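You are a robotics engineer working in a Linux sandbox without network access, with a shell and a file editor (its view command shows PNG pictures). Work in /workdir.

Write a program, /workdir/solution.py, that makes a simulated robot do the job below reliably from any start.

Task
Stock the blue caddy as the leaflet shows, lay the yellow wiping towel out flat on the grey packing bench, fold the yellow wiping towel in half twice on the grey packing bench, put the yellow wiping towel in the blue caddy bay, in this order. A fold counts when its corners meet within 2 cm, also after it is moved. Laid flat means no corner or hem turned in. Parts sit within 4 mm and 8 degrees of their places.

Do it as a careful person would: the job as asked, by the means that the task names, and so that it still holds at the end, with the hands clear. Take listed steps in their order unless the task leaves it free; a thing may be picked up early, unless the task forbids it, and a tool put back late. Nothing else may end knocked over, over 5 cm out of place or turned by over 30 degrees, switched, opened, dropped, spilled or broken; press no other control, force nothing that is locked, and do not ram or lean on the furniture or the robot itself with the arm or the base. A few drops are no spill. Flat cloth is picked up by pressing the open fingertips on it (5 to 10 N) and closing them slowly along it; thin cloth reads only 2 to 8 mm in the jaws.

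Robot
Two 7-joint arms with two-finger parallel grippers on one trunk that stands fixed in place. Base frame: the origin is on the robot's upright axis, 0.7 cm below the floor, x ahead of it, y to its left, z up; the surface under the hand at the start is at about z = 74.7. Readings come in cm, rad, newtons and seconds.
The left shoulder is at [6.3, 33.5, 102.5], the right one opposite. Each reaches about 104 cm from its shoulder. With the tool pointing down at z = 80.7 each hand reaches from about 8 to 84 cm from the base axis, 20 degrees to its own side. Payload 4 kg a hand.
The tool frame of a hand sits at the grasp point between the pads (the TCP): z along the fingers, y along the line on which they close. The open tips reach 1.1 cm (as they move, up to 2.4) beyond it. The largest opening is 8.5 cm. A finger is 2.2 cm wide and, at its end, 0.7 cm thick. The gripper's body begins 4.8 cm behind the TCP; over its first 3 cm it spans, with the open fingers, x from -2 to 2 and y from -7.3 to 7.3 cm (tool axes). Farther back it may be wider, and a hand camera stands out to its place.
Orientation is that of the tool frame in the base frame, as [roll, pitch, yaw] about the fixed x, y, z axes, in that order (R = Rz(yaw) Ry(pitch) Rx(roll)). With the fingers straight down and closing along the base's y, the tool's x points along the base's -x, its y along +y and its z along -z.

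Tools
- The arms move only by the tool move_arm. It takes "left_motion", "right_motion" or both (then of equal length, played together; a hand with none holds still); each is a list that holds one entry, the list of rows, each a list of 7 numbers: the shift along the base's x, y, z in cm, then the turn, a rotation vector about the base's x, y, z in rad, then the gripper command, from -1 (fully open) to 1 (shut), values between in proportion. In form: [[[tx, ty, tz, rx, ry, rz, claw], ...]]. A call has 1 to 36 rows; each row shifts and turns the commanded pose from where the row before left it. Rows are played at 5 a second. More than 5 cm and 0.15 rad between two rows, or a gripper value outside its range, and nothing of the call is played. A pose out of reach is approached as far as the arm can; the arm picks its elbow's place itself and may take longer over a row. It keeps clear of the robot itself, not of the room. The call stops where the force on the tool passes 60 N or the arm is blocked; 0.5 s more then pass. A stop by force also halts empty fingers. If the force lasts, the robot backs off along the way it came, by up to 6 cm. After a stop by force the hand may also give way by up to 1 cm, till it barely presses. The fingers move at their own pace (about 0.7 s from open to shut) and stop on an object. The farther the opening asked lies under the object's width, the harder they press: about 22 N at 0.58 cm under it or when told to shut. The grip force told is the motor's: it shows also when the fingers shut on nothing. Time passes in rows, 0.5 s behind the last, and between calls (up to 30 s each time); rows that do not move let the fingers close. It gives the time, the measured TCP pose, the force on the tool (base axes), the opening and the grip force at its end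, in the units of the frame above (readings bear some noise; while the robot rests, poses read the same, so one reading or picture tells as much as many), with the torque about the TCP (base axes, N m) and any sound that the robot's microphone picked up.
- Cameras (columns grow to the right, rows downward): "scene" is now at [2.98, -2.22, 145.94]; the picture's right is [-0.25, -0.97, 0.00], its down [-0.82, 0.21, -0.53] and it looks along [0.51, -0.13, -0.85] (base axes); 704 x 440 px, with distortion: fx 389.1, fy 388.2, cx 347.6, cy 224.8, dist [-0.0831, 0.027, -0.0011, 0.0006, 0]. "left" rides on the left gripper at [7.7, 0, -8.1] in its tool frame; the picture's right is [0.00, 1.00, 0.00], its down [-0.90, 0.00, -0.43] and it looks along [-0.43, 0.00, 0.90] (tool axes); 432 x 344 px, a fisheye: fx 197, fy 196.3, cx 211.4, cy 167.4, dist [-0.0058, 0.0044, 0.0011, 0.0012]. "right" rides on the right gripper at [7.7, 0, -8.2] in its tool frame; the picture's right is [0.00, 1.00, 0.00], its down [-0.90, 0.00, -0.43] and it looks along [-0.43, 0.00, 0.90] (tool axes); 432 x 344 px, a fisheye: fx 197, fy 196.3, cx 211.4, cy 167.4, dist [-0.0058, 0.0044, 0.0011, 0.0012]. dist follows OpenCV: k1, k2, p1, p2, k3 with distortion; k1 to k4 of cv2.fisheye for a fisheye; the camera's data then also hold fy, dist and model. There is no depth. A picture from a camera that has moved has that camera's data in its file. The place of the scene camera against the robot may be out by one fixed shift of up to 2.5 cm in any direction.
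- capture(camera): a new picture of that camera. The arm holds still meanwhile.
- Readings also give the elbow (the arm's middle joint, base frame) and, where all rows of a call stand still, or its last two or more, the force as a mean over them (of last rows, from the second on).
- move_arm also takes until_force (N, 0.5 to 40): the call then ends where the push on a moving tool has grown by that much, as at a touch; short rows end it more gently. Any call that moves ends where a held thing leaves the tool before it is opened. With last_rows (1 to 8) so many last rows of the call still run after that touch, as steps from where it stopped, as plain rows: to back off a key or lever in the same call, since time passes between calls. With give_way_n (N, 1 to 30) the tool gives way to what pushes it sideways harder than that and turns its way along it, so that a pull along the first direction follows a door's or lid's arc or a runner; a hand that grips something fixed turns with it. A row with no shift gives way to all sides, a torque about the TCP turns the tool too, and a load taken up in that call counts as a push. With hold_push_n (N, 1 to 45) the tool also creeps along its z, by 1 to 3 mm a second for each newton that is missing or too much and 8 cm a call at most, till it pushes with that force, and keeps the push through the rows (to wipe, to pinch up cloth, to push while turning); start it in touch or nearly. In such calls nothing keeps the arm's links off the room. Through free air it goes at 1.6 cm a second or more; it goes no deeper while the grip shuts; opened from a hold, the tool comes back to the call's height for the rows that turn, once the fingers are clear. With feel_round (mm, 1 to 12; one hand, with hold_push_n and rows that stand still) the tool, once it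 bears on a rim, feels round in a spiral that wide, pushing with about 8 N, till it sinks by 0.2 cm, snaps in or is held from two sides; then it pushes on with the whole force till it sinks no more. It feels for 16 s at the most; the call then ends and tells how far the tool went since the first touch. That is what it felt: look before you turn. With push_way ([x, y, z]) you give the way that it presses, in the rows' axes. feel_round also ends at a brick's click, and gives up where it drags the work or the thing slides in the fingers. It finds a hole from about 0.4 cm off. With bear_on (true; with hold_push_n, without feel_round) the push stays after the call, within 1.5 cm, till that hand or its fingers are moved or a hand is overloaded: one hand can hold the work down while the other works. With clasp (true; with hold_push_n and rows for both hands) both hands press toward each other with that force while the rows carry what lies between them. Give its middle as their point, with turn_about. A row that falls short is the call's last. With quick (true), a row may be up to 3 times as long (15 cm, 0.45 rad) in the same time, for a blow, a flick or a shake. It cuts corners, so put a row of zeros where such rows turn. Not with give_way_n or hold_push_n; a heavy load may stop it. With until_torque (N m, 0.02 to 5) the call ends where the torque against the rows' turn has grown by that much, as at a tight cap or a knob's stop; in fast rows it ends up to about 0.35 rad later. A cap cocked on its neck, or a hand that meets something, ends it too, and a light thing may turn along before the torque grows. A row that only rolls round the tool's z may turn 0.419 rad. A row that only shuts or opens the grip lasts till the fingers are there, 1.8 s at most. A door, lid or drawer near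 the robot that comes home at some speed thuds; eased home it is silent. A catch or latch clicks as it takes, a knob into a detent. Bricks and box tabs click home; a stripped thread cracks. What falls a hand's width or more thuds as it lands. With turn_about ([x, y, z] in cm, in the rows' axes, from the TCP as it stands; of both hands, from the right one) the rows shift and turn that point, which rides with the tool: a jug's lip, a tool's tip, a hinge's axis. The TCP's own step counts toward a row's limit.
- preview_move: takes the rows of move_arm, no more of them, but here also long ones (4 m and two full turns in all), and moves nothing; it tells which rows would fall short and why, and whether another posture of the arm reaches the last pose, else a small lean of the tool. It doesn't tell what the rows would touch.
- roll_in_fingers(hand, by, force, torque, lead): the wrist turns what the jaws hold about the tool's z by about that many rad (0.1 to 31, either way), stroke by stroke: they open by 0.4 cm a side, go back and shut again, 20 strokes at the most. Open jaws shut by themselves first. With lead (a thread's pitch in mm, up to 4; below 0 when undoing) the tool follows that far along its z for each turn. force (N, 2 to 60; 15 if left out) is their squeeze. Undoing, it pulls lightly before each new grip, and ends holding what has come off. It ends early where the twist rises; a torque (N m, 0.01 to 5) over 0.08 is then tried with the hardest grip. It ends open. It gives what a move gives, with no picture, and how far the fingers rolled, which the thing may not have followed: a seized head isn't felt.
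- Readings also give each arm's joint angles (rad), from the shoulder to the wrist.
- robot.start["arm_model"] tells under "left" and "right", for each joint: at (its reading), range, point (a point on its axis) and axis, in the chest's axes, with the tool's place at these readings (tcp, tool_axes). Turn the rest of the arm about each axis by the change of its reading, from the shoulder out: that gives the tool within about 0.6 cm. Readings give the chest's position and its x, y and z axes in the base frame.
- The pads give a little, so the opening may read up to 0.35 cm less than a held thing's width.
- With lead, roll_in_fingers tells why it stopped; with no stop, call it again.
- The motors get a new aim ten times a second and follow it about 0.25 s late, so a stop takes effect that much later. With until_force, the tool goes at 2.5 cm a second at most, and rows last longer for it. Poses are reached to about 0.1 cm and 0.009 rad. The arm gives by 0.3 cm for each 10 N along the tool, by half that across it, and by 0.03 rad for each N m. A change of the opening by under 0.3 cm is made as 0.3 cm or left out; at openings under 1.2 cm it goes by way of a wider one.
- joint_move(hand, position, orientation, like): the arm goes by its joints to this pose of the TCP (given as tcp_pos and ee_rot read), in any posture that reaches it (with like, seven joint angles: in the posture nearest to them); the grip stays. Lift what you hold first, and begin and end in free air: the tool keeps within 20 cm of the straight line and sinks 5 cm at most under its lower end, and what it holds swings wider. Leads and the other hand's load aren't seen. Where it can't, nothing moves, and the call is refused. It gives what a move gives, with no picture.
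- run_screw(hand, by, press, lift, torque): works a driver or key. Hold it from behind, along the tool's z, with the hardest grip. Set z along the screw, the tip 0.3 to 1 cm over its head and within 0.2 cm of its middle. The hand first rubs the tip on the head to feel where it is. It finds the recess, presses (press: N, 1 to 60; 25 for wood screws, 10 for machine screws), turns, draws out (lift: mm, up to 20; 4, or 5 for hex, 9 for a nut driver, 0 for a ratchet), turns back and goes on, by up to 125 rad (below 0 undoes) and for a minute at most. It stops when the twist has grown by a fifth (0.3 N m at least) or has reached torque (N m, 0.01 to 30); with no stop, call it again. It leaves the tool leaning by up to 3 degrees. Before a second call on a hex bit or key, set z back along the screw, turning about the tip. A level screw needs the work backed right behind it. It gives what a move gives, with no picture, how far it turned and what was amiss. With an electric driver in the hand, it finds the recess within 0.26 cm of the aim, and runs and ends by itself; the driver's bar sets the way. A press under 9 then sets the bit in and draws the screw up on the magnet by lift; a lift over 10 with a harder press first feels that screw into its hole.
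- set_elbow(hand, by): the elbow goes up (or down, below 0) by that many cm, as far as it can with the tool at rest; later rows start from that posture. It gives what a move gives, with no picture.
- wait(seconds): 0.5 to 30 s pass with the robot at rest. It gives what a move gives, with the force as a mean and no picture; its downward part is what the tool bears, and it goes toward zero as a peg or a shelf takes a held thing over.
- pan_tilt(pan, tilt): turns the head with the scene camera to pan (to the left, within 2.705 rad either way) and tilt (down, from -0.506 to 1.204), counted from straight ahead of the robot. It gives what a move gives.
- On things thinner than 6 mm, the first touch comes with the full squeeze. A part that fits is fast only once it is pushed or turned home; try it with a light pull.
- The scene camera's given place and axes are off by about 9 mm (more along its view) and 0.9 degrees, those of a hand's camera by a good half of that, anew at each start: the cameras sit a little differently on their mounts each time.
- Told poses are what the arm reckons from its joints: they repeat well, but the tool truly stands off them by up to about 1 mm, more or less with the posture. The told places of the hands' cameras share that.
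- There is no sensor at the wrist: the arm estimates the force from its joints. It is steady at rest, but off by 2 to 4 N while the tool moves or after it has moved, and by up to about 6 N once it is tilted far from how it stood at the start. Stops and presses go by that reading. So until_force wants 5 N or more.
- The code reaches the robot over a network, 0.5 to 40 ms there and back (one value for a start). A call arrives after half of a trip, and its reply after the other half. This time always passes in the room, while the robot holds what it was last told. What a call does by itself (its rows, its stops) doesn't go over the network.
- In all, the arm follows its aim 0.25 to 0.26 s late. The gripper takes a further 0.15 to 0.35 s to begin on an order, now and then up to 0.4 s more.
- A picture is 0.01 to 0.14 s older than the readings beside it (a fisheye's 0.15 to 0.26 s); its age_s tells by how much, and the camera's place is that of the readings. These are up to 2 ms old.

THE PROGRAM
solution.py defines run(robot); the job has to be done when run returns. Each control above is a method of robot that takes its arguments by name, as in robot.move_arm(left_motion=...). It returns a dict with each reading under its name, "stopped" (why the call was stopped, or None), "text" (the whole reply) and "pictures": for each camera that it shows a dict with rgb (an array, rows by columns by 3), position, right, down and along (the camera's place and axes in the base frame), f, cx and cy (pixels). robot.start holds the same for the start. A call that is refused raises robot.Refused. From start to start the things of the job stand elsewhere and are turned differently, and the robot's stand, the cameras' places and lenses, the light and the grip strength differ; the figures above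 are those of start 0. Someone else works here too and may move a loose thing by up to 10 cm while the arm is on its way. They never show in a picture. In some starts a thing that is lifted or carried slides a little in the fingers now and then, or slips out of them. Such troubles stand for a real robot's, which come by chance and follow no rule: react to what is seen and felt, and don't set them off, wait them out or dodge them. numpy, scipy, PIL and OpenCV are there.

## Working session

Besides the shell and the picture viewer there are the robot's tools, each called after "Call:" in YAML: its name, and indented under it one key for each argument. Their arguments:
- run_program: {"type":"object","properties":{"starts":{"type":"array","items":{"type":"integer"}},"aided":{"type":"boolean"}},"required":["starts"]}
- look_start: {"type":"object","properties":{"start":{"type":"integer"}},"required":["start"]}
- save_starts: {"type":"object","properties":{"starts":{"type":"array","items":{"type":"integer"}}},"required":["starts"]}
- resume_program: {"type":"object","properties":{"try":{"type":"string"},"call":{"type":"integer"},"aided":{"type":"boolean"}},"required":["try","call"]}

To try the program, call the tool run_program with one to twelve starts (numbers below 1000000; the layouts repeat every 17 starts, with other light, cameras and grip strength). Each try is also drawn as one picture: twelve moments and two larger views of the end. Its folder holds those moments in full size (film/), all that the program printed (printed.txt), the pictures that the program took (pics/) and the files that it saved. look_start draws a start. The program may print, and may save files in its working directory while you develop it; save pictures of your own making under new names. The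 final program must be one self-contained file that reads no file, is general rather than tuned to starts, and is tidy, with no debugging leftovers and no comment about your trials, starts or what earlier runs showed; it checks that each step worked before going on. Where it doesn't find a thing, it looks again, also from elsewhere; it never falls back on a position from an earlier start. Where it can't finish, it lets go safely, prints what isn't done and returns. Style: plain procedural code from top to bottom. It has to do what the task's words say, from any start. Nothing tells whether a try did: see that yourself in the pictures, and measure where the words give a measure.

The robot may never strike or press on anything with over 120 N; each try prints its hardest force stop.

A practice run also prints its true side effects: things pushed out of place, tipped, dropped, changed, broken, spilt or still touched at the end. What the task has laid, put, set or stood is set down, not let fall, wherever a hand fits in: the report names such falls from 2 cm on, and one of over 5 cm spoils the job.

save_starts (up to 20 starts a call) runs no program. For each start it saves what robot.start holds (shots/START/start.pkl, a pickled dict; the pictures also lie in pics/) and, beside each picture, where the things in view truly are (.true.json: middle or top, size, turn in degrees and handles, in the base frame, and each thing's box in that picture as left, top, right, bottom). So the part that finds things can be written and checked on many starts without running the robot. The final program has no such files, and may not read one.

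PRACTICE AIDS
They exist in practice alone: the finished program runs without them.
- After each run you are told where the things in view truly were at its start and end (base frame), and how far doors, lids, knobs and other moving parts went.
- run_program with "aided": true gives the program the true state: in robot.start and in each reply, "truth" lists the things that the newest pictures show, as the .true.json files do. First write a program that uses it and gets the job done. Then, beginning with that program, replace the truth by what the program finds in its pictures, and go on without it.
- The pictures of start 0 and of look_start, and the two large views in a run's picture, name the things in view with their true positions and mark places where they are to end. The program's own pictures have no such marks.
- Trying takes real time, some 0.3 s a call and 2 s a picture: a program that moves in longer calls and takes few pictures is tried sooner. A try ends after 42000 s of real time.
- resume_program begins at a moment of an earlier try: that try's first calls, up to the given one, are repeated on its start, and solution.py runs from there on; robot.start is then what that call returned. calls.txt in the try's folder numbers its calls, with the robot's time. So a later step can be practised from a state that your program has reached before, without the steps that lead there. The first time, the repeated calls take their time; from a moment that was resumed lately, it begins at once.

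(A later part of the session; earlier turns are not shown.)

```bash
cd /workdir && ls && wc -l src/*.py && cat mk.sh && cat src/p1_head.py src/p2_arm.py
```

```text
build.py
dev
mk.sh
pics
runs
shots
solution.py
src
start0
t.py
t2.py
tab.py
v
   163 src/p1_head.py
   324 src/p2_arm.py
   186 src/p3_cam.py
   257 src/p4_room.py
   298 src/p5_items.py
   393 src/p6_stock.py
   161 src/p7_towel.py
   263 src/p8a_handle.py
   167 src/p8b_lay.py
   171 src/p8c_fold.py
    45 src/p9_run.py
  2428 total
#!/bin/bash
# ./mk.sh [dev script]  : dev build with harness;  ./mk.sh final : the final program
cd /workdir
if [ "$1" = final ]; then cat src/p*.py > solution.py; else python3 - "$1" <<'P'
import glob,sys
s=''.join(open(f).read() for f in sorted(glob.glob('src/p*.py')))+(open(sys.argv[1]).read() if sys.argv[1] else '')
s+=open('dev/harness.py').read().replace("exec(open('/workdir/dev/traces.py').read())",open('dev/traces.py').read())
open('solution.py','w').write(s)
P
fi
python3 -c "import ast;ast.parse(open('/workdir/solution.py').read())"
"""Stock the call-out caddy, then lay out, fold and stow the yellow towel.

Lengths are in cm, angles in rad unless a name says degrees.  All planning is
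done in the bench frame, which is measured anew at every start: its origin is
on the bench top under the caddy's middle, x runs from the bay to the holes,
y to the left and z up.
"""
import contextlib
import itertools
import re

import cv2
import numpy as np
from scipy.ndimage import maximum_filter1d
from scipy.spatial.transform import Rotation

HANDS = ("left", "right")
UP = np.array([0.0, 0.0, 1.0])
WIDEST, EMPTY = 8.5, 1.1
NOMINAL_BENCH_HEIGHT = 74.2

# The caddy in its own axes: half size, heights, and where the insert begins.
CADDY_HALF = (16.5, 11.1)
CADDY_FLOOR, INSERT_TOP, CADDY_RIM, INSERT_FRONT, BAY_MIDDLE = 0.5, 3.13, 3.6, 5.17, -5.6
STAND_HALF, STAND_TOP = (15.5, 7.2), 1.9

# The leaflet's steps in order: each part and its hole (x, y, radius seen from above).
HOLES = {
    "hydrometer": (13.15, 2.19, 1.08),
    "water bottle": (13.15, 7.55, 2.47),
    "grease tub": (13.15, -7.9, 2.3),
    "soda bottle": (13.15, -2.7, 2.1),
    "minus adapter": (7.56, 2.6, 1.58),
    "plus adapter": (7.56, 7.6, 1.14),
    "fuse tube": (7.56, -7.9, 1.39),
    "brush": (7.56, -2.7, 1.6),
}

# All parts are round: (height, radius, colour of the face that ends there), from the foot up.
PROFILES = {
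    "hydrometer": [(0, 0.98, "white"), (4.6, 0.98, "white"), (5.8, 0.97, "green"), (7.0, 0.97, "yellow"),
                   (8.2, 0.98, "red"), (10.1, 1.0, "white"), (10.1, 1.12, "red"), (11.9, 1.81, "red"),
                   (13.75, 1.39, "red"), (14.4, 0, "red")],
    "water bottle": [(0, 2.38, "white"), (10.25, 2.42, "white"), (11.8, 1.16, "white"), (13.42, 1.17, "blue"),
                     (13.42, 0, "blue")],
    "grease tub": [(0, 2.06, "green"), (5.33, 2.21, "green"), (5.33, 0, "green")],
    "soda bottle": [(0, 1.92, "yellow"), (8.1, 1.97, "yellow"), (9.83, 1.13, "yellow"), (11.4, 1.16, "black"),
                    (11.4, 0, "black")],
    "minus adapter": [(0, 1.0, "black"), (2.97, 1.06, "black"), (2.97, 0.88, "black"), (4.75, 0.8, "brass"),
                      (4.75, 0, "brass")],
    "plus adapter": [(0, 1.0, "red"), (2.97, 1.07, "red"), (2.97, 0.88, "red"), (4.77, 0.81, "brass"),
                     (4.77, 0, "brass")],
    "fuse tube": [(0, 1.16, "orange"), (6.64, 1.31, "orange"), (6.64, 0, "orange")],
    "brush": [(0, 1.44, "steel"), (3.9, 1.48, "steel"), (4.2, 1.38, "steel"), (8.0, 1.32, "steel"),
              (8.6, 1.02, "steel"), (8.6, 0, "steel")],
}

# Colours as the shares of red and green (each with its spread) and a range of
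# brightness, where the room's grey has the brightness 1.
COLOURS = {
    "red": (0.59, 0.09, 0.22, 0.04, 0.25, 3.0),
    "orange": (0.56, 0.055, 0.305, 0.022, 0.3, 3.0),
    "brass": (0.495, 0.045, 0.37, 0.02, 0.3, 3.0),
    "yellow": (0.475, 0.05, 0.4, 0.025, 0.4, 3.0),
    "towel": (0.52, 0.085, 0.385, 0.035, 0.12, 3.0),
    "green": (0.27, 0.06, 0.47, 0.06, 0.2, 3.0),
    "blue": (0.19, 0.055, 0.3, 0.04, 0.3, 3.0),
    "wood": (0.42, 0.035, 0.338, 0.02, 0.4, 3.0),
    "black": (0.34, 0.08, 0.333, 0.05, 0.0, 0.4),
    "white": (0.333, 0.035, 0.333, 0.025, 0.7, 3.0),
    "steel": (0.337, 0.07, 0.333, 0.03, 0.35, 3.0),
    "insert": (0.33, 0.03, 0.333, 0.02, 0.3, 0.8),
}

# What has been measured so far; filled in by run().
S = {}


class Trouble(Exception):
    """A step did not work out."""


class Slip(Trouble):
    """The fingers lost what they held."""


class NoWay(Trouble):
    """No way was found to do a step, so it was not begun."""


# ---------------------------------------------------------------- geometry

def vec(*values):
    return np.array(values, float)


def length(v):
    return np.sqrt(np.sum(np.square(v), -1))


def unit(v):
    v = np.asarray(v)
    return v / (length(v)[..., None] + 1e-9)


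def turn(rotation_vector):
    return cv2.Rodrigues(np.asarray(rotation_vector, float))[0]


def turn_of(matrix):
    return Rotation.from_matrix(matrix).as_rotvec()


def shortest_turn(start, end):
    """The turn that takes one unit vector to another."""
    return turn(unit(np.cross(start, end) + [0, 1e-5, 0]) * np.arccos(np.clip(start @ end, -1, 1)))


def angle_between(first, second):
    """The angle of the turn from one orientation to another."""
    return np.arccos(np.clip((np.sum(first * second) - 1) / 2, -1, 1))


def yawed(angle):
    return turn(UP * angle)


def flat_way(degrees):
    return yawed(np.radians(degrees))[:, 0]


def wrapped(angle):
    return (angle + np.pi) % (2 * np.pi) - np.pi


def heading(v):
    return np.arctan2(v[1], v[0])


def tool_down(yaw_degrees, lean_degrees=0.0):
    """Tool orientation with level jaws.  At yaw 0 the camera is on the -x side;
    a positive lean tips the wrist toward the camera's side."""
    lean = turn([0.0, -np.radians(lean_degrees), 0.0])
    return yawed(np.radians(yaw_degrees)) @ lean @ np.diag([-1.0, 1.0, -1.0])


def circle(count):
    angles = np.arange(count) * 2 * np.pi / count
    return np.c_[np.cos(angles), np.sin(angles)]


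def grid(*axes):
    return np.stack(np.meshgrid(*axes, indexing="ij"), -1).astype(float)


def to_base(p):
    return S["origin"] + p @ S["axes"].T


def to_bench(p):
    return (np.asarray(p, float) - S["origin"]) @ S["axes"]


# -------------------------------------------------------------------- arms

FINGER_BLOCKS = 9
ARM_RADIUS, AMPLE_ROOM = 6.5, 3.0
TALLEST, CLEAR_HEIGHT = 15.0, 21.0
SWIVELS = (0.0, 0.4, -0.4, 0.8, -0.8, 1.2, -1.2)
CHEST_FRONT, MAST, MAST_ROOM = 11.0, (-12.0, 0.0), 16.0
WRIST_LENGTH, WRIST_REACH, FARTHEST, PAD = 31.0, 71.0, 97.0, 1.1

# The hand as balls (x, y, z in tool axes, radius), for keeping the arms apart.
HAND_BALLS = np.array([(0, 2.3, -0.5, 1.8), (0, -2.3, -0.5, 1.8), (0, 4, -5, 2.4), (0, -4, -5, 2.4), (0, 4, -8.5, 2.8),
                       (0, -4, -8.5, 2.8), (0, 0, -8, 3), (0, 0, -13, 4.2), (0, 0, -19, 4.4), (0, 0, -25, 5),
                       (8.4, 0, -10, 2.8), (6, 2.5, -16, 3.3), (6, -2.5, -16, 3.3), (-4.4, 0, -11, 2.3)])


def prism(half_width, outline, middle=0.0):
    """Corners of a block with the given (y, z) outline, in tool axes."""
    return np.array([(middle + s * half_width, y, z) for s in (-1, 1) for y, z in outline])


def oblong(half_width, low, high):
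    return [(-half_width, low), (half_width, low), (half_width, high), (-half_width, high)]


def tip_reach(width):
    """How far the fingertips reach beyond the TCP at an opening."""
    return np.sqrt(5.715 ** 2 - (width / 2 - 0.6) ** 2) - 3.3


def hand_blocks(width):
    """The hand as convex blocks; the first FINGER_BLOCKS show in its own camera."""
    w, tip = width / 2, tip_reach(width)
    knuckle = (6.3 + 0.28 * w - 0.025 * w * w, -6.6 - 0.72 * w)
    blocks = []
    for s in (-1, 1):
        for half_width, outline in (
                (1.1, [(w, tip), (w + 0.75, tip), (w + 1.3, tip - 1.2), (w + 1.3, tip - 4.5), (w, tip - 4.5)]),
                (1.4, [(w + 0.3, tip - 4.1), (w + 3.1, tip - 4.7), (w + 3.2, tip - 5.8), (w + 0.3, tip - 5.6)]),
                (1.5, [(w + 1.9, tip - 5.2), (w + 3.2, tip - 4.9), knuckle, (3.6, -9.0)]),
                (2.0, [(w + 0.1, tip - 4.4), (w + 1.4, tip - 4.6), (2.2, -8.2), (0.5, -7.8)])):
            blocks.append(prism(half_width, [(s * y, z) for y, z in outline]))
    blocks.append(prism(1.9, [(-2.2, -5.2), (2.2, -5.2), (4.2, -8.6), (3.8, -11.0), (-3.8, -11.0), (-4.2, -8.6)]))
    blocks.append(prism(1.7, oblong(1.6, -12.0, -8.2), 8.4))
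    blocks.append(prism(1.8, oblong(1.2, -13.2, -10.8), 5.3))
    blocks.append(prism(1.3, oblong(1.8, -12.8, -8.8), -4.4))
    blocks.append(prism(2.5, oblong(4.8, -18.0, -14.2), 6.0))
    for radius, low, high in ((3.9, -16.0, -10.6), (4.2, -26.0, -16.0), (6.0, -36.0, -26.0)):
        blocks.append(np.array([(radius * x, radius * y, z) for z in (low, high) for x, y in circle(10)]))
    return blocks


def hand_cloud(width):
    """Points all over the hand, in tool axes."""
    key = round(2 * width)
    if key not in S["clouds"]:
        blocks = hand_blocks(key / 2)
        t = np.linspace(0, 1, 7)[:, None, None, None]
        points = np.vstack(blocks + [(t * b[:, None] + (1 - t) * b[None]).reshape(-1, 3) for b in blocks])
        cell = np.select([points[:, 2] > -2.5, points[:, 2] > -14], [0.7, 1.3], 2.6)[:, None]
        kept = np.unique(np.c_[np.floor(points / cell), cell], axis=0, return_index=True)[1]
        S["clouds"][key] = points[kept]
    return S["clouds"][key]


def pose(hand):
    reading = S["reading"]
    R = Rotation.from_euler("xyz", reading[hand + "_ee_rot"]).as_matrix()
    return to_bench(reading[hand + "_tcp_pos"]), S["axes"].T @ R


def opening(hand):
    return S["reading"][hand + "_grip_width"]


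def joint_angles(hand):
    return np.array(S["reading"][hand + "_joint angles"], float)


def shoulder(hand):
    return arm_frames(hand, joint_angles(hand))[2][1]


def tip_pose(hand, point, R):
    """The tool pose with the shut fingertips' lowest edge at a point, tipped toward the shoulder if it is too far."""
    root = shoulder(hand)
    about = unit(np.cross(UP, root - point))
    for angle in np.arange(0, 1.5, 0.04):
        tilted = turn(about * angle) @ R
        p = point - tip_reach(0.0) * tilted[:, 2] + PAD * abs(tilted[2, 0]) * UP
        if length(p - WRIST_LENGTH * tilted[:, 2] - root) < WRIST_REACH:
            break
    return p, tilted


def arm_frames(hand, q):
    """The TCP's pose and the joints' places and axes at the joint angles q."""
    model = S["arms"][hand]
    R, t, joints, axes = S["axes"].T, to_bench(S["reading"]["chest position"]), [], []
    for point, axis, angle in zip(model["point"], model["axis"], q - model["at"]):
        joints.append(R @ point + t)
        axes.append(R @ axis)
        step = turn(axis * angle)
        R, t = R @ step, t + R @ (point - step @ point)
    return R @ model["tcp"] + t, R @ model["tool_axes"].T, np.array(joints), np.array(axes)


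def solve_arm(hand, q, p, R, free=(0, 1, 2, 3, 4, 5, 6)):
    """Joint angles near q for a pose, or None."""
    q, free = np.array(q, float), list(free)
    for _ in range(25):
        at, axes_now, joints, axes = arm_frames(hand, q)
        error = np.r_[(p - at) / 40, cv2.Rodrigues(R @ axes_now.T)[0][:, 0]]
        if length(error) < 0.002:
            return q
        slopes = np.vstack([np.cross(axes, at - joints).T / 40, axes.T])[:, free]
        step = slopes.T @ np.linalg.solve(slopes @ slopes.T + 0.002 * np.eye(6), error)
        q[free] += step / max(1, np.abs(step).max() / 0.5)
    return None


def posture(hand, p, R, swivel):
    """Elbow-up joint angles for a pose, with the third joint at swivel, or None."""
    model = S["arms"][hand]
    wrist = to_base(p - WRIST_LENGTH * R[:, 2]) - model["point"][1]
    q = vec(heading(wrist) * np.sign(model["axis"][0, 2]), 0.5, 0, 1.5, 0, 1.1, 0)
    _, axes_now, _, axes = arm_frames(hand, q)
    q[6] = heading(R[:, 0] @ axes_now) * np.sign(axes[6] @ axes_now[:, 2])
    for angle in (0.0, swivel):
        q[2] = angle
        q = solve_arm(hand, q, p, R, (0, 1, 3, 4, 5, 6))
        if q is None:
            return None
    return wrapped(q)


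def wall_room(q, joints):
    """The room of elbow and forearm by the wall; an elbow that is swung toward it tends to go on that way."""
    return S["wall"] - ARM_RADIUS - max(joints[4, 1], joints[3, 1] + 15 * max(-q[2] - 0.2, 0))


def arm_ease(hand, q):
    """The arm's room in cm: from the wall, the bench, the chest and (scaled) from its joints' ends."""
    if q is None:
        return -np.inf
    joints = arm_frames(hand, q)[2]
    low, high = S["arms"][hand]["range"].T
    return min(wall_room(q, joints), joints[3:5, 2].min() - TALLEST - ARM_RADIUS,
               to_base(joints[5])[0] - CHEST_FRONT - ARM_RADIUS, length(to_base(joints[3])[:2] - MAST) - MAST_ROOM,
               25 * np.minimum(q - low, high - q).min() - 1, 15 * (q[3] - 0.4), 20 * (abs(q[5]) - 0.15))


def arm_balls(hand, q):
    """Hand and arm as balls (x, y, z, radius)."""
    p, R, joints, _ = arm_frames(hand, q)
    return np.r_[np.c_[p + HAND_BALLS[:, :3] @ R.T, HAND_BALLS[:, 3]],
                 np.c_[np.linspace(joints[[1, 3]], joints[[3, 5]], 7).reshape(-1, 3), [ARM_RADIUS] * 14]]


def other_arm(hand):
    other = HANDS[hand == "left"]
    return arm_balls(other, joint_angles(other))


def ball_room(first, second):
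    """The least gap between two sets of balls, or between two series of such sets."""
    first, second = np.asarray(first)[..., :, None, :], np.asarray(second)[..., None, :, :]
    return np.min(length(first[..., :3] - second[..., :3]) - first[..., 3] - second[..., 3])


def between(start, end, step=4.0, turn_step=0.13):
    """Evenly spaced poses on the straight way from one pose to another."""
    shift, rotation = end[0] - start[0], turn_of(end[1] @ start[1].T)
    count = int(max(length(shift) / step, length(rotation) / turn_step)) + 1
    return [(start[0] + shift * k / count, turn(rotation * k / count) @ start[1]) for k in range(1, count + 1)]


def path_ease(hand, q, poses, balls=None):
    """The least room that the arm has, also from some balls, on straight ways through the poses, beginning at q."""
    least = arm_ease(hand, q)
    for start, end in zip(poses, poses[1:]):
        for p, R in between(start, end, 6.0, 0.25):
            if least < 0:
                return least
            q = solve_arm(hand, q, p, R)
            least = min(least, arm_ease(hand, q))
            if balls is not None and q is not None:
                least = min(least, ball_room(arm_balls(hand, q), balls))
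    return least


def best_posture(hand, poses):
    """Joint angles at the first pose from which the arm can go through all, and its room."""
    best = None, -np.inf
    for swivel in SWIVELS:
        q = posture(hand, *poses[0][:2], swivel)
        best = max(best, (q, path_ease(hand, q, poses)), key=lambda option: option[1])
        if best[1] > AMPLE_ROOM + 1:
            break
    return best


def command(name, **arguments):
    robot = S["robot"]
    try:
        S["reading"] = getattr(robot, name)(**arguments)
    except robot.Refused as refusal:
        raise NoWay(f"{name} was refused: {refusal}") from None
    return S["reading"]["stopped"]


def raise_elbows():
    """Bring the elbows up, where they are least in the way, while the hands stay put."""
    for hand in HANDS:
        if abs(joint_angles(hand)[2]) > 0.3 and arm_ease(hand, posture(hand, *pose(hand), 0.0)) > 0:
            with contextlib.suppress(NoWay):
                command("set_elbow", hand=hand, by=25)


def play(steps, tries, **options):
    """Play poses (position, orientation, opening) as rows; returns whether the move ended at a touch."""
    rows = {hand: [] for hand in steps}
    for hand, poses in steps.items():
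        for start, (p, R, width) in zip([pose(hand)] + poses, poses):
            change = np.ravel([p - start[0], turn_of(R @ start[1].T)] @ S["axes"].T)
            rows[hand].append(np.r_[change, 1 - 2 * width / WIDEST].round(6).tolist())
    for first in range(0, len(rows[hand]), 36):
        stopped = command("move_arm", **{h + "_motion": [rows[h][first:first + 36]] for h in steps}, **options)
        if stopped and "as much as was asked" in stopped:
            return True
        if stopped and "left the tool" not in stopped:
            raise Trouble(f"a move was stopped: {stopped}")
        if stopped and (S["hold"] is not None or set(steps) & set(S["pinched"])):
            raise Slip("the fingers lost their hold")
        ended = re.search(r"(?:stopped in|out of reach).*?row (\d+)", S["reading"]["text"])
        if ended and not tries:
            raise Trouble("a pose was out of reach")
        if ended:
            raise_elbows()
            return glide({h: steps[h][first + int(ended[1]) - 1:] for h in steps}, 4.5, tries=tries - 1, **options)
    if S["hold"] is not None and opening("left") < EMPTY:
        raise Slip("the fingers are empty")
    if any(length(pose(hand)[0] - steps[hand][-1][0]) > 1.5 for hand in steps):
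        raise Trouble("a hand fell short")
    q = joint_angles("left")
    if q[2] < -0.5 and wall_room(q, arm_frames("left", q)[2]) < AMPLE_ROOM + 1:
        raise_elbows()
    return False


def glide(paths, step=4.0, rest=0, tries=2, **options):
    """Move hands on straight lines through waypoints (position, orientation[, opening]).

    With until_force, returns whether the move ended at a touch.
    """
    at, steps = {hand: pose(hand) for hand in paths}, {hand: [] for hand in paths}
    for waypoints in zip(*paths.values()):
        count = max(len(between(at[hand], goal, step)) for hand, goal in zip(paths, waypoints))
        shares = np.cumsum(np.r_[0.3, 0.7, np.ones(count - 2), 0.7, 0.3] if count > 2 else np.ones(count)) / count
        for hand, goal in zip(paths, waypoints):
            (p, R), at[hand] = at[hand], goal[:2]
            S["jaws"][hand] = width = goal[2] if len(goal) > 2 else S["jaws"][hand]
            steps[hand] += [(p + k * (goal[0] - p), turn(k * turn_of(goal[1] @ R.T)) @ R, width) for k in shares]
    return play({hand: poses + poses[-1:] * rest for hand, poses in steps.items()}, tries, **options)


def shift_hand(hand, by, step=4.0, **options):
    p, R = pose(hand)
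    return glide({hand: [(p + by, R)]}, step, **options)


def set_jaws(hands, *widths):
    glide({hand: [(*pose(hand), width) for width in widths] for hand in hands}, rest=1)


def hand_room(poses, width=WIDEST):
    """The least distance between the hand and its surroundings over some poses."""
    return min(room_distance(p + hand_cloud(width) @ R.T).min() for p, R in poses)


def swing_room(hand, start, end):
    """The least room that hand and arm have on an even move of all joints."""
    way = np.linspace(start, end, int(np.abs(end - start).max() / 0.12) + 3)[1:-1]
    return min(hand_room([arm_frames(hand, q)[:2] for q in way], opening(hand)),
               min(S["wall"] - ARM_RADIUS - arm_frames(hand, q)[2][3, 1] for q in way))


def swing(hand, q, p, R):
    angles = Rotation.from_matrix(S["axes"] @ R).as_euler("xyz")
    stopped = command("joint_move", hand=hand, position=to_base(p).tolist(), orientation=angles.tolist(),
                      like=q.tolist())
    if stopped:
        raise Trouble(f"a move was stopped: {stopped}")


def travel(hand, poses, twist=np.inf):
    """Take an empty hand through free air to the first pose, in a posture that suits all of them.

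    The present posture is kept if it serves and its third joint is within twist of the best one's.
    """
    here, goal = pose(hand), poses[0][:2]
    q, ease = best_posture(hand, poses)
    if ease < 0:
        raise Trouble(f"the {hand} hand cannot reach {np.round(goal[0])}")
    needed = min(hand_room([here, goal], opening(hand)) - 0.3, 1.5)
    if (abs(joint_angles(hand)[2] - q[2]) < twist
            and path_ease(hand, joint_angles(hand), [here] + poses) >= min(ease, AMPLE_ROOM) - 0.5
            and path_ease(hand, joint_angles(hand), [here, goal], other_arm(hand)) > 0
            and hand_room(between(here, goal), opening(hand)) > needed):
        glide({hand: [goal]}, rest=1)
        return
    if swing_room(hand, joint_angles(hand), q) >= min(needed, ease):
        with contextlib.suppress(NoWay):
            swing(hand, q, *goal)
            return
    detour = tip_pose(hand, vec(-4, 0 if hand == "left" else -35, 30), tool_down(150))
    swing(hand, best_posture(hand, [detour])[0], *detour)
    swing(hand, q, *goal)


def rise(hand, height=CLEAR_HEIGHT):
    if pose(hand)[0][2] < height - 0.5:
        shift_hand(hand, UP * (height - pose(hand)[0][2]))
```

```bash
cd /workdir && cat src/p4_room.py
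```

```text
# ---------------------------------------------------------------- the room

LEAFLET_HEIGHT, WALL_GAP = 28.0, 1.0


def own_axes(points, place):
    """Points in the axes of something flat that lies at (x, y, yaw)."""
    return (points - vec(place[0], place[1], 0)) @ yawed(place[2])


def on_caddy(points, place=None):
    place = S["caddy"] if place is None else place
    return np.asarray(points, float) @ yawed(place[2]).T + vec(place[0], place[1], 0)


def seat(name):
    return on_caddy([*HOLES[name][:2], CADDY_FLOOR])


def beyond(*excesses):
    """Distance from a solid, given by how much points exceed it along perpendicular ways."""
    return np.sqrt(sum(np.maximum(e, 0) ** 2 for e in excesses)) + np.minimum(np.maximum.reduce(excesses), 0)


def part_distance(points, name, foot, axis):
    """Distance of points from a part; the space under an overhang counts as taken, since no hand can sink into it."""
    z, r = part_shape(name)[:2]
    along = (points - foot) @ axis
    out = np.sqrt(np.maximum(np.sum((points - foot) ** 2, -1) - along ** 2, 0))
    wide = np.flatnonzero(r > 0.75 * r.max())
    low, high = max(wide[0] - 1, 0), min(wide[-1] + 1, len(z) - 1)
    belly = beyond(out - r.max(), z[low] * (axis[2] < 0.95) - along, along - (z[high] + z[wide[-1]]) / 2)
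    return np.minimum(belly, beyond(out - r[1:-1].min(), -along, along - z[-1]))


def loose_distance(points, without=None):
    """Distance of points from the caddy, the stand and the parts."""
    x, y, z = np.moveaxis(own_axes(points, S["caddy"]), -1, 0)
    outline = beyond(np.abs(x) - CADDY_HALF[0], np.abs(y) - CADDY_HALF[1])
    nearest = np.minimum(beyond(np.abs(outline + 0.25) - 0.25, z - CADDY_RIM),
                         beyond(np.maximum(outline, INSERT_FRONT - x), z - INSERT_TOP))
    if S["stand"] is not None:
        x, y, z = np.moveaxis(own_axes(points, S["stand"]), -1, 0)
        nearest = np.minimum(nearest, beyond(np.abs(x) - STAND_HALF[0], np.abs(y) - STAND_HALF[1], z - STAND_TOP))
    for name, (foot, axis) in S["parts"].items():
        if name != without:
            nearest = np.minimum(nearest, part_distance(points, name, foot, axis))
    return nearest


def room_distance(points, without=None):
    """Distance of points from everything known but the towel; large ones are cut off."""
    x, y, z = np.moveaxis(points, -1, 0)
    nearest = np.minimum.reduce([beyond(z, S["front"] - x), S["wall"] - y, beyond(S["back"] - x, z - LEAFLET_HEIGHT)]
                                + [length(points - middle) - radius for middle, radius in S["heaps"]])
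    low = z < TALLEST + 7
    nearest[low] = np.minimum(nearest[low], loose_distance(points[low], without))
    return nearest


def unhidden(view, points, without=None, first=0.5):
    """Whether nothing known stands between the camera and each point."""
    rays = unit(camera_pose(view)[0] - points)
    return loose_distance(points[:, None] + rays[:, None] * np.arange(first, 20, 0.5)[:, None], without).min(1) > 0.1


def match_plan(views, middle, half, height, cell, yaws, plan):
    """Where a flat pattern lies within half of middle: (x, y, yaw) and a score up to 1.

    plan(x, y) gives, for each colour, weights over the pattern's own axes.
    """
    steps = np.arange(-half - 22, half + 22.01, cell)
    ground = grid(middle[0] + steps, middle[1] + steps, [height])[:, :, 0]
    patch = np.arange(-22, 22.01, cell)
    patch = grid(patch, patch, [0])[:, :, 0]
    maps = {}
    for colour in plan(patch[..., 0], patch[..., 1]):
        agreed, count = colour_at(views, ground, colour)
        maps[colour] = ((2 * agreed - 1) * (count > 0)).astype(np.float32)
    best = None, -np.inf
    for yaw in yaws:
        local = own_axes(patch, (0, 0, yaw))
        weights = plan(local[..., 0], local[..., 1])
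        score = sum(cv2.matchTemplate(maps[c], w.astype(np.float32), cv2.TM_CCORR) for c, w in weights.items())
        score /= sum(np.abs(w).sum() for w in weights.values())
        i, j = np.unravel_index(score.argmax(), score.shape)
        if score[i, j] > best[1]:
            best = vec(middle[0] - half + i * cell, middle[1] - half + j * cell, yaw), score[i, j]
    return best


def caddy_plan(x, y):
    outline = np.maximum(np.abs(x) - CADDY_HALF[0], np.abs(y) - CADDY_HALF[1])
    insert, around = (outline < -0.5) & (x > INSERT_FRONT), (outline > 0.5) & (outline < 3)
    for hole_x, hole_y, radius in HOLES.values():
        insert &= np.hypot(x - hole_x, y - hole_y) > radius + 0.2
    blue = (outline < 0) & ~insert
    return {"blue": blue * np.where(x > INSERT_FRONT, 3.0, 1.0) - 2.0 * around - 2.0 * insert,
            "insert": 1.0 * insert - 1.0 * (around & (x > INSERT_FRONT))}


def stand_plan(x, y):
    outline = np.maximum(np.abs(x) - STAND_HALF[0], np.abs(y) - STAND_HALF[1])
    return {"wood": 1.0 * (outline < 0) - 1.0 * ((outline > 0) & (outline < 2))}


def caddy_edges(view, place, cache):
    """The caddy's holes and rim in a picture."""
    a = np.arange(20) * np.pi / 10
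    t = np.linspace(-0.92, 0.92, 16)
    points = [np.c_[x + r * np.cos(a), y + r * np.sin(a), INSERT_TOP + 0 * a] for x, y, r in HOLES.values()]
    tangents = [np.c_[-np.sin(a), np.cos(a), 0 * a]] * len(HOLES)
    lines = [(0, INSERT_FRONT, INSERT_TOP)] + [(k, s * CADDY_HALF[k], CADDY_RIM) for k in (0, 1) for s in (-1, 1)]
    for k, at, height in lines:
        points.append(np.eye(3)[k] * at + np.outer(t * CADDY_HALF[1 - k], np.eye(3)[1 - k]) + UP * height)
        tangents.append(np.tile(np.eye(3)[1 - k], (len(t), 1)))
    points = on_caddy(np.vstack(points), place)
    if id(view) not in cache:
        camera = own_axes(camera_pose(view)[0], place)
        far_sides = [True] + [camera[k] / at < 1 for k, at, _ in lines[1:]]
        distinct = np.r_[[True] * (len(a) * len(HOLES)), np.repeat(far_sides, len(t))]
        cache[id(view)] = distinct & unhidden(view, points + 0.15 * UP)
    return (*project_edges(view, points, np.vstack(tangents) @ yawed(place[2]).T), cache[id(view)])


def shift_frame(by):
    """Move the bench frame by (x, y, z, yaw)."""
    S["origin"], S["axes"] = to_base(by[:3]), S["axes"] @ yawed(by[3])


def calibrate(views, frame_spread, mount_spread, reaches):
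    """Fit the bench frame and one camera's mount to the caddy as the views show it."""
    camera = views[0]["camera"]
    origin, axes, mount, cache = S["origin"], S["axes"], S["mount"][camera], {}

    def edges(x, view):
        S.update(origin=origin, axes=axes)
        shift_frame(x[:4])
        S["mount"][camera] = mount + x[4:]
        return caddy_edges(view, S["caddy"], cache)

    spread = np.r_[frame_spread * vec(1, 1, 1, 0.04), mount_spread * vec(1, 1, 1.6, 0.02, 0.02, 0.02)]
    x, _, matched = fit_edges(views, edges, spread, reaches)
    edges(x, views[0])
    return matched


def park(hand):
    """Put an empty hand where it hides nothing and hinders nothing."""
    rise(hand)
    if hand == "left":
        travel(hand, [tip_pose(hand, vec(-6, 10, 27.6), tool_down(150))], twist=1.0)
    else:
        travel(hand, [(to_bench([48, -42, S["origin"][2] + 34]), S["axes"].T @ tool_down(170))], twist=0.7)


def make_way():
    """Take the left hand off the bench, so that the right one can work at the caddy."""
    rise("left")
    travel("left", [(vec(S["front"] - 8, S["wall"] - 15, 30), tool_down(150))])


def tour(stops):
    """Left-hand pictures from those of the (x, y, z, yaw, lean) that have room and are within reach."""
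    views = []
    for x, y, z, yaw, lean in stops:
        R = tool_down(yaw, lean)
        stop = tip_pose("left", vec(x, y, z - PAD * abs(R[2, 0])) + tip_reach(0.0) * R[:, 2], R)
        q, ease = best_posture("left", [stop])
        if ease > 0 and min(hand_room([stop]), ball_room(arm_balls("left", q), other_arm("left"))) > 1.0:
            travel("left", [stop])
            views.append(look("left"))
    return views


def find_caddy():
    """Put the bench frame roughly under the caddy, from the head's camera."""
    pan, tilt = S["reading"]["head pan, tilt"]
    for look_round in (0.0, 0.5, -0.5):
        if look_round:
            command("pan_tilt", pan=pan + look_round, tilt=tilt)
        place, score = match_plan([look("scene")], (50, 10), 55, 2.0, 0.5, np.radians(range(-39, 40, 3)), caddy_plan)
        if score > 0.3:
            shift_frame(vec(place[0], place[1], 0, place[2]))
            return
    raise Trouble("the blue caddy is not to be seen")


def measure_frame():
    """Look at the caddy from several sides; this fixes the bench frame and the left camera's mount."""
    glide({"left": [tip_pose("left", vec(-3, 0, 25.6), pose("left")[1])]})
    for yaw in (180, 165, 195, 150):
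        views = tour([(-1, 0, 26, yaw, 0)]) or [look("left")]
        place, _ = match_plan(views, (0, 0), 15, 2.5, 0.4, np.radians(np.arange(-180, 180, 1.5)), caddy_plan)
        shift_frame(vec(place[0], place[1], 0, place[2]))
        if calibrate(views, 1.0, 0.3, (6, 4, 3, 2)) > 0.55:
            break
    else:
        raise Trouble("the caddy's holes are not to be seen")
    for stop in ((4, 0, 15, 180, 12), (8, 0, 12, 180, -20), (8, -2, 12, 130, -10), (10, -1, 12, 90, -20),
                 (8, -3, 12, 90, 20), (9, -1, 12, 50, 0)):
        views += tour([stop])
        if calibrate(views, 1.0, 0.3, (6, 4, 3, 2)) < 0.55 or calibrate(views[-1:], 1e-4, 1e-4, (2,)) < 0.5:
            return False
    return calibrate(views, 0.5, 0.5, (2, 1.5)) > 0.55


def aim_head():
    """Turn the head to the caddy and the bench on its right, and fit its camera's place to the caddy."""
    way = to_base(vec(0, -16, 0)) - look("scene")["told_position"]
    command("pan_tilt", pan=float(heading(way)), tilt=float(min(np.arctan2(-way[2], length(way[:2])), 1.2)))
    command("wait", seconds=0.5)
    view = look("scene")
    place, _ = match_plan([view], S["caddy"], 8, 2.5, 0.3, [S["caddy"][2]], caddy_plan)
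    S["mount"]["scene"][:3] += view["told_axes"] @ S["axes"] @ ((S["caddy"] - place) * [1, 1, 0])
    return calibrate([view], 1e-4, 1.0, (5, 4, 3, 2, 1.5)) > 0.4


def bench_line(views, axis, places, span):
    """The first of the lines across an axis of the bench top that shows as an edge."""
    points = grid(places, np.linspace(*span, 40), [0.0])[:, :, 0]
    points = points[..., [axis, 1 - axis, 2]]
    total = count = 0
    for view in views:
        pixels, normals = project_edges(view, points, np.eye(3)[1 - axis])
        seen = in_sight(view, pixels) & unhidden(view, points.reshape(-1, 3)).reshape(pixels.shape[:2])
        total, count = total + (seen * edge_strength(view, pixels, normals)).sum(1), count + seen.sum(1)
    score = total / (count + 20)
    first = np.argmax(score >= 0.7 * score.max())
    return places[first + score[first:first + 8].argmax()]


def measure_bench(views):
    """Find the stand, the bench's front edge, the wall along its left edge and the leaflet's foot."""
    S["stand"], _ = match_plan(views, (5, 15), 25, STAND_TOP, 0.3, np.radians(np.arange(-30, 31, 2)), stand_plan)
    S["wall"] = bench_line(views, 1, S["stand"][1] + STAND_HALF[1] + np.arange(1, 25, 0.1), (-15, 35)) + WALL_GAP
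    S["front"] = bench_line(views, 0, -CADDY_HALF[0] - np.arange(2, 11, 0.1), (-25, 25))
    S["back"] = bench_line(views, 0, CADDY_HALF[0] + np.arange(12, 45, 0.1), (-8, 25)) - 0.8


def refit_caddy(views):
    """Bring the caddy's place up to date; returns whether the views show it there."""
    for reaches in ((3, 2, 1.5), (6, 4, 3, 2, 1.5)):
        place, cache = S["caddy"], {}
        if len(reaches) > 3:
            yaws = place[2] + np.radians(np.arange(-30, 31, 1.5))
            place, _ = match_plan(views, place, 15, 2.5, 0.4, yaws, caddy_plan)
        change, _, matched = fit_edges(views, lambda x, view: caddy_edges(view, place + x, cache),
                                       (0.5, 0.5, 0.02), reaches)
        if matched > 0.5:
            S["caddy"] = place + change
            for name in S["stocked"]:
                S["parts"][name] = seat(name), UP
            return True
    return False
```

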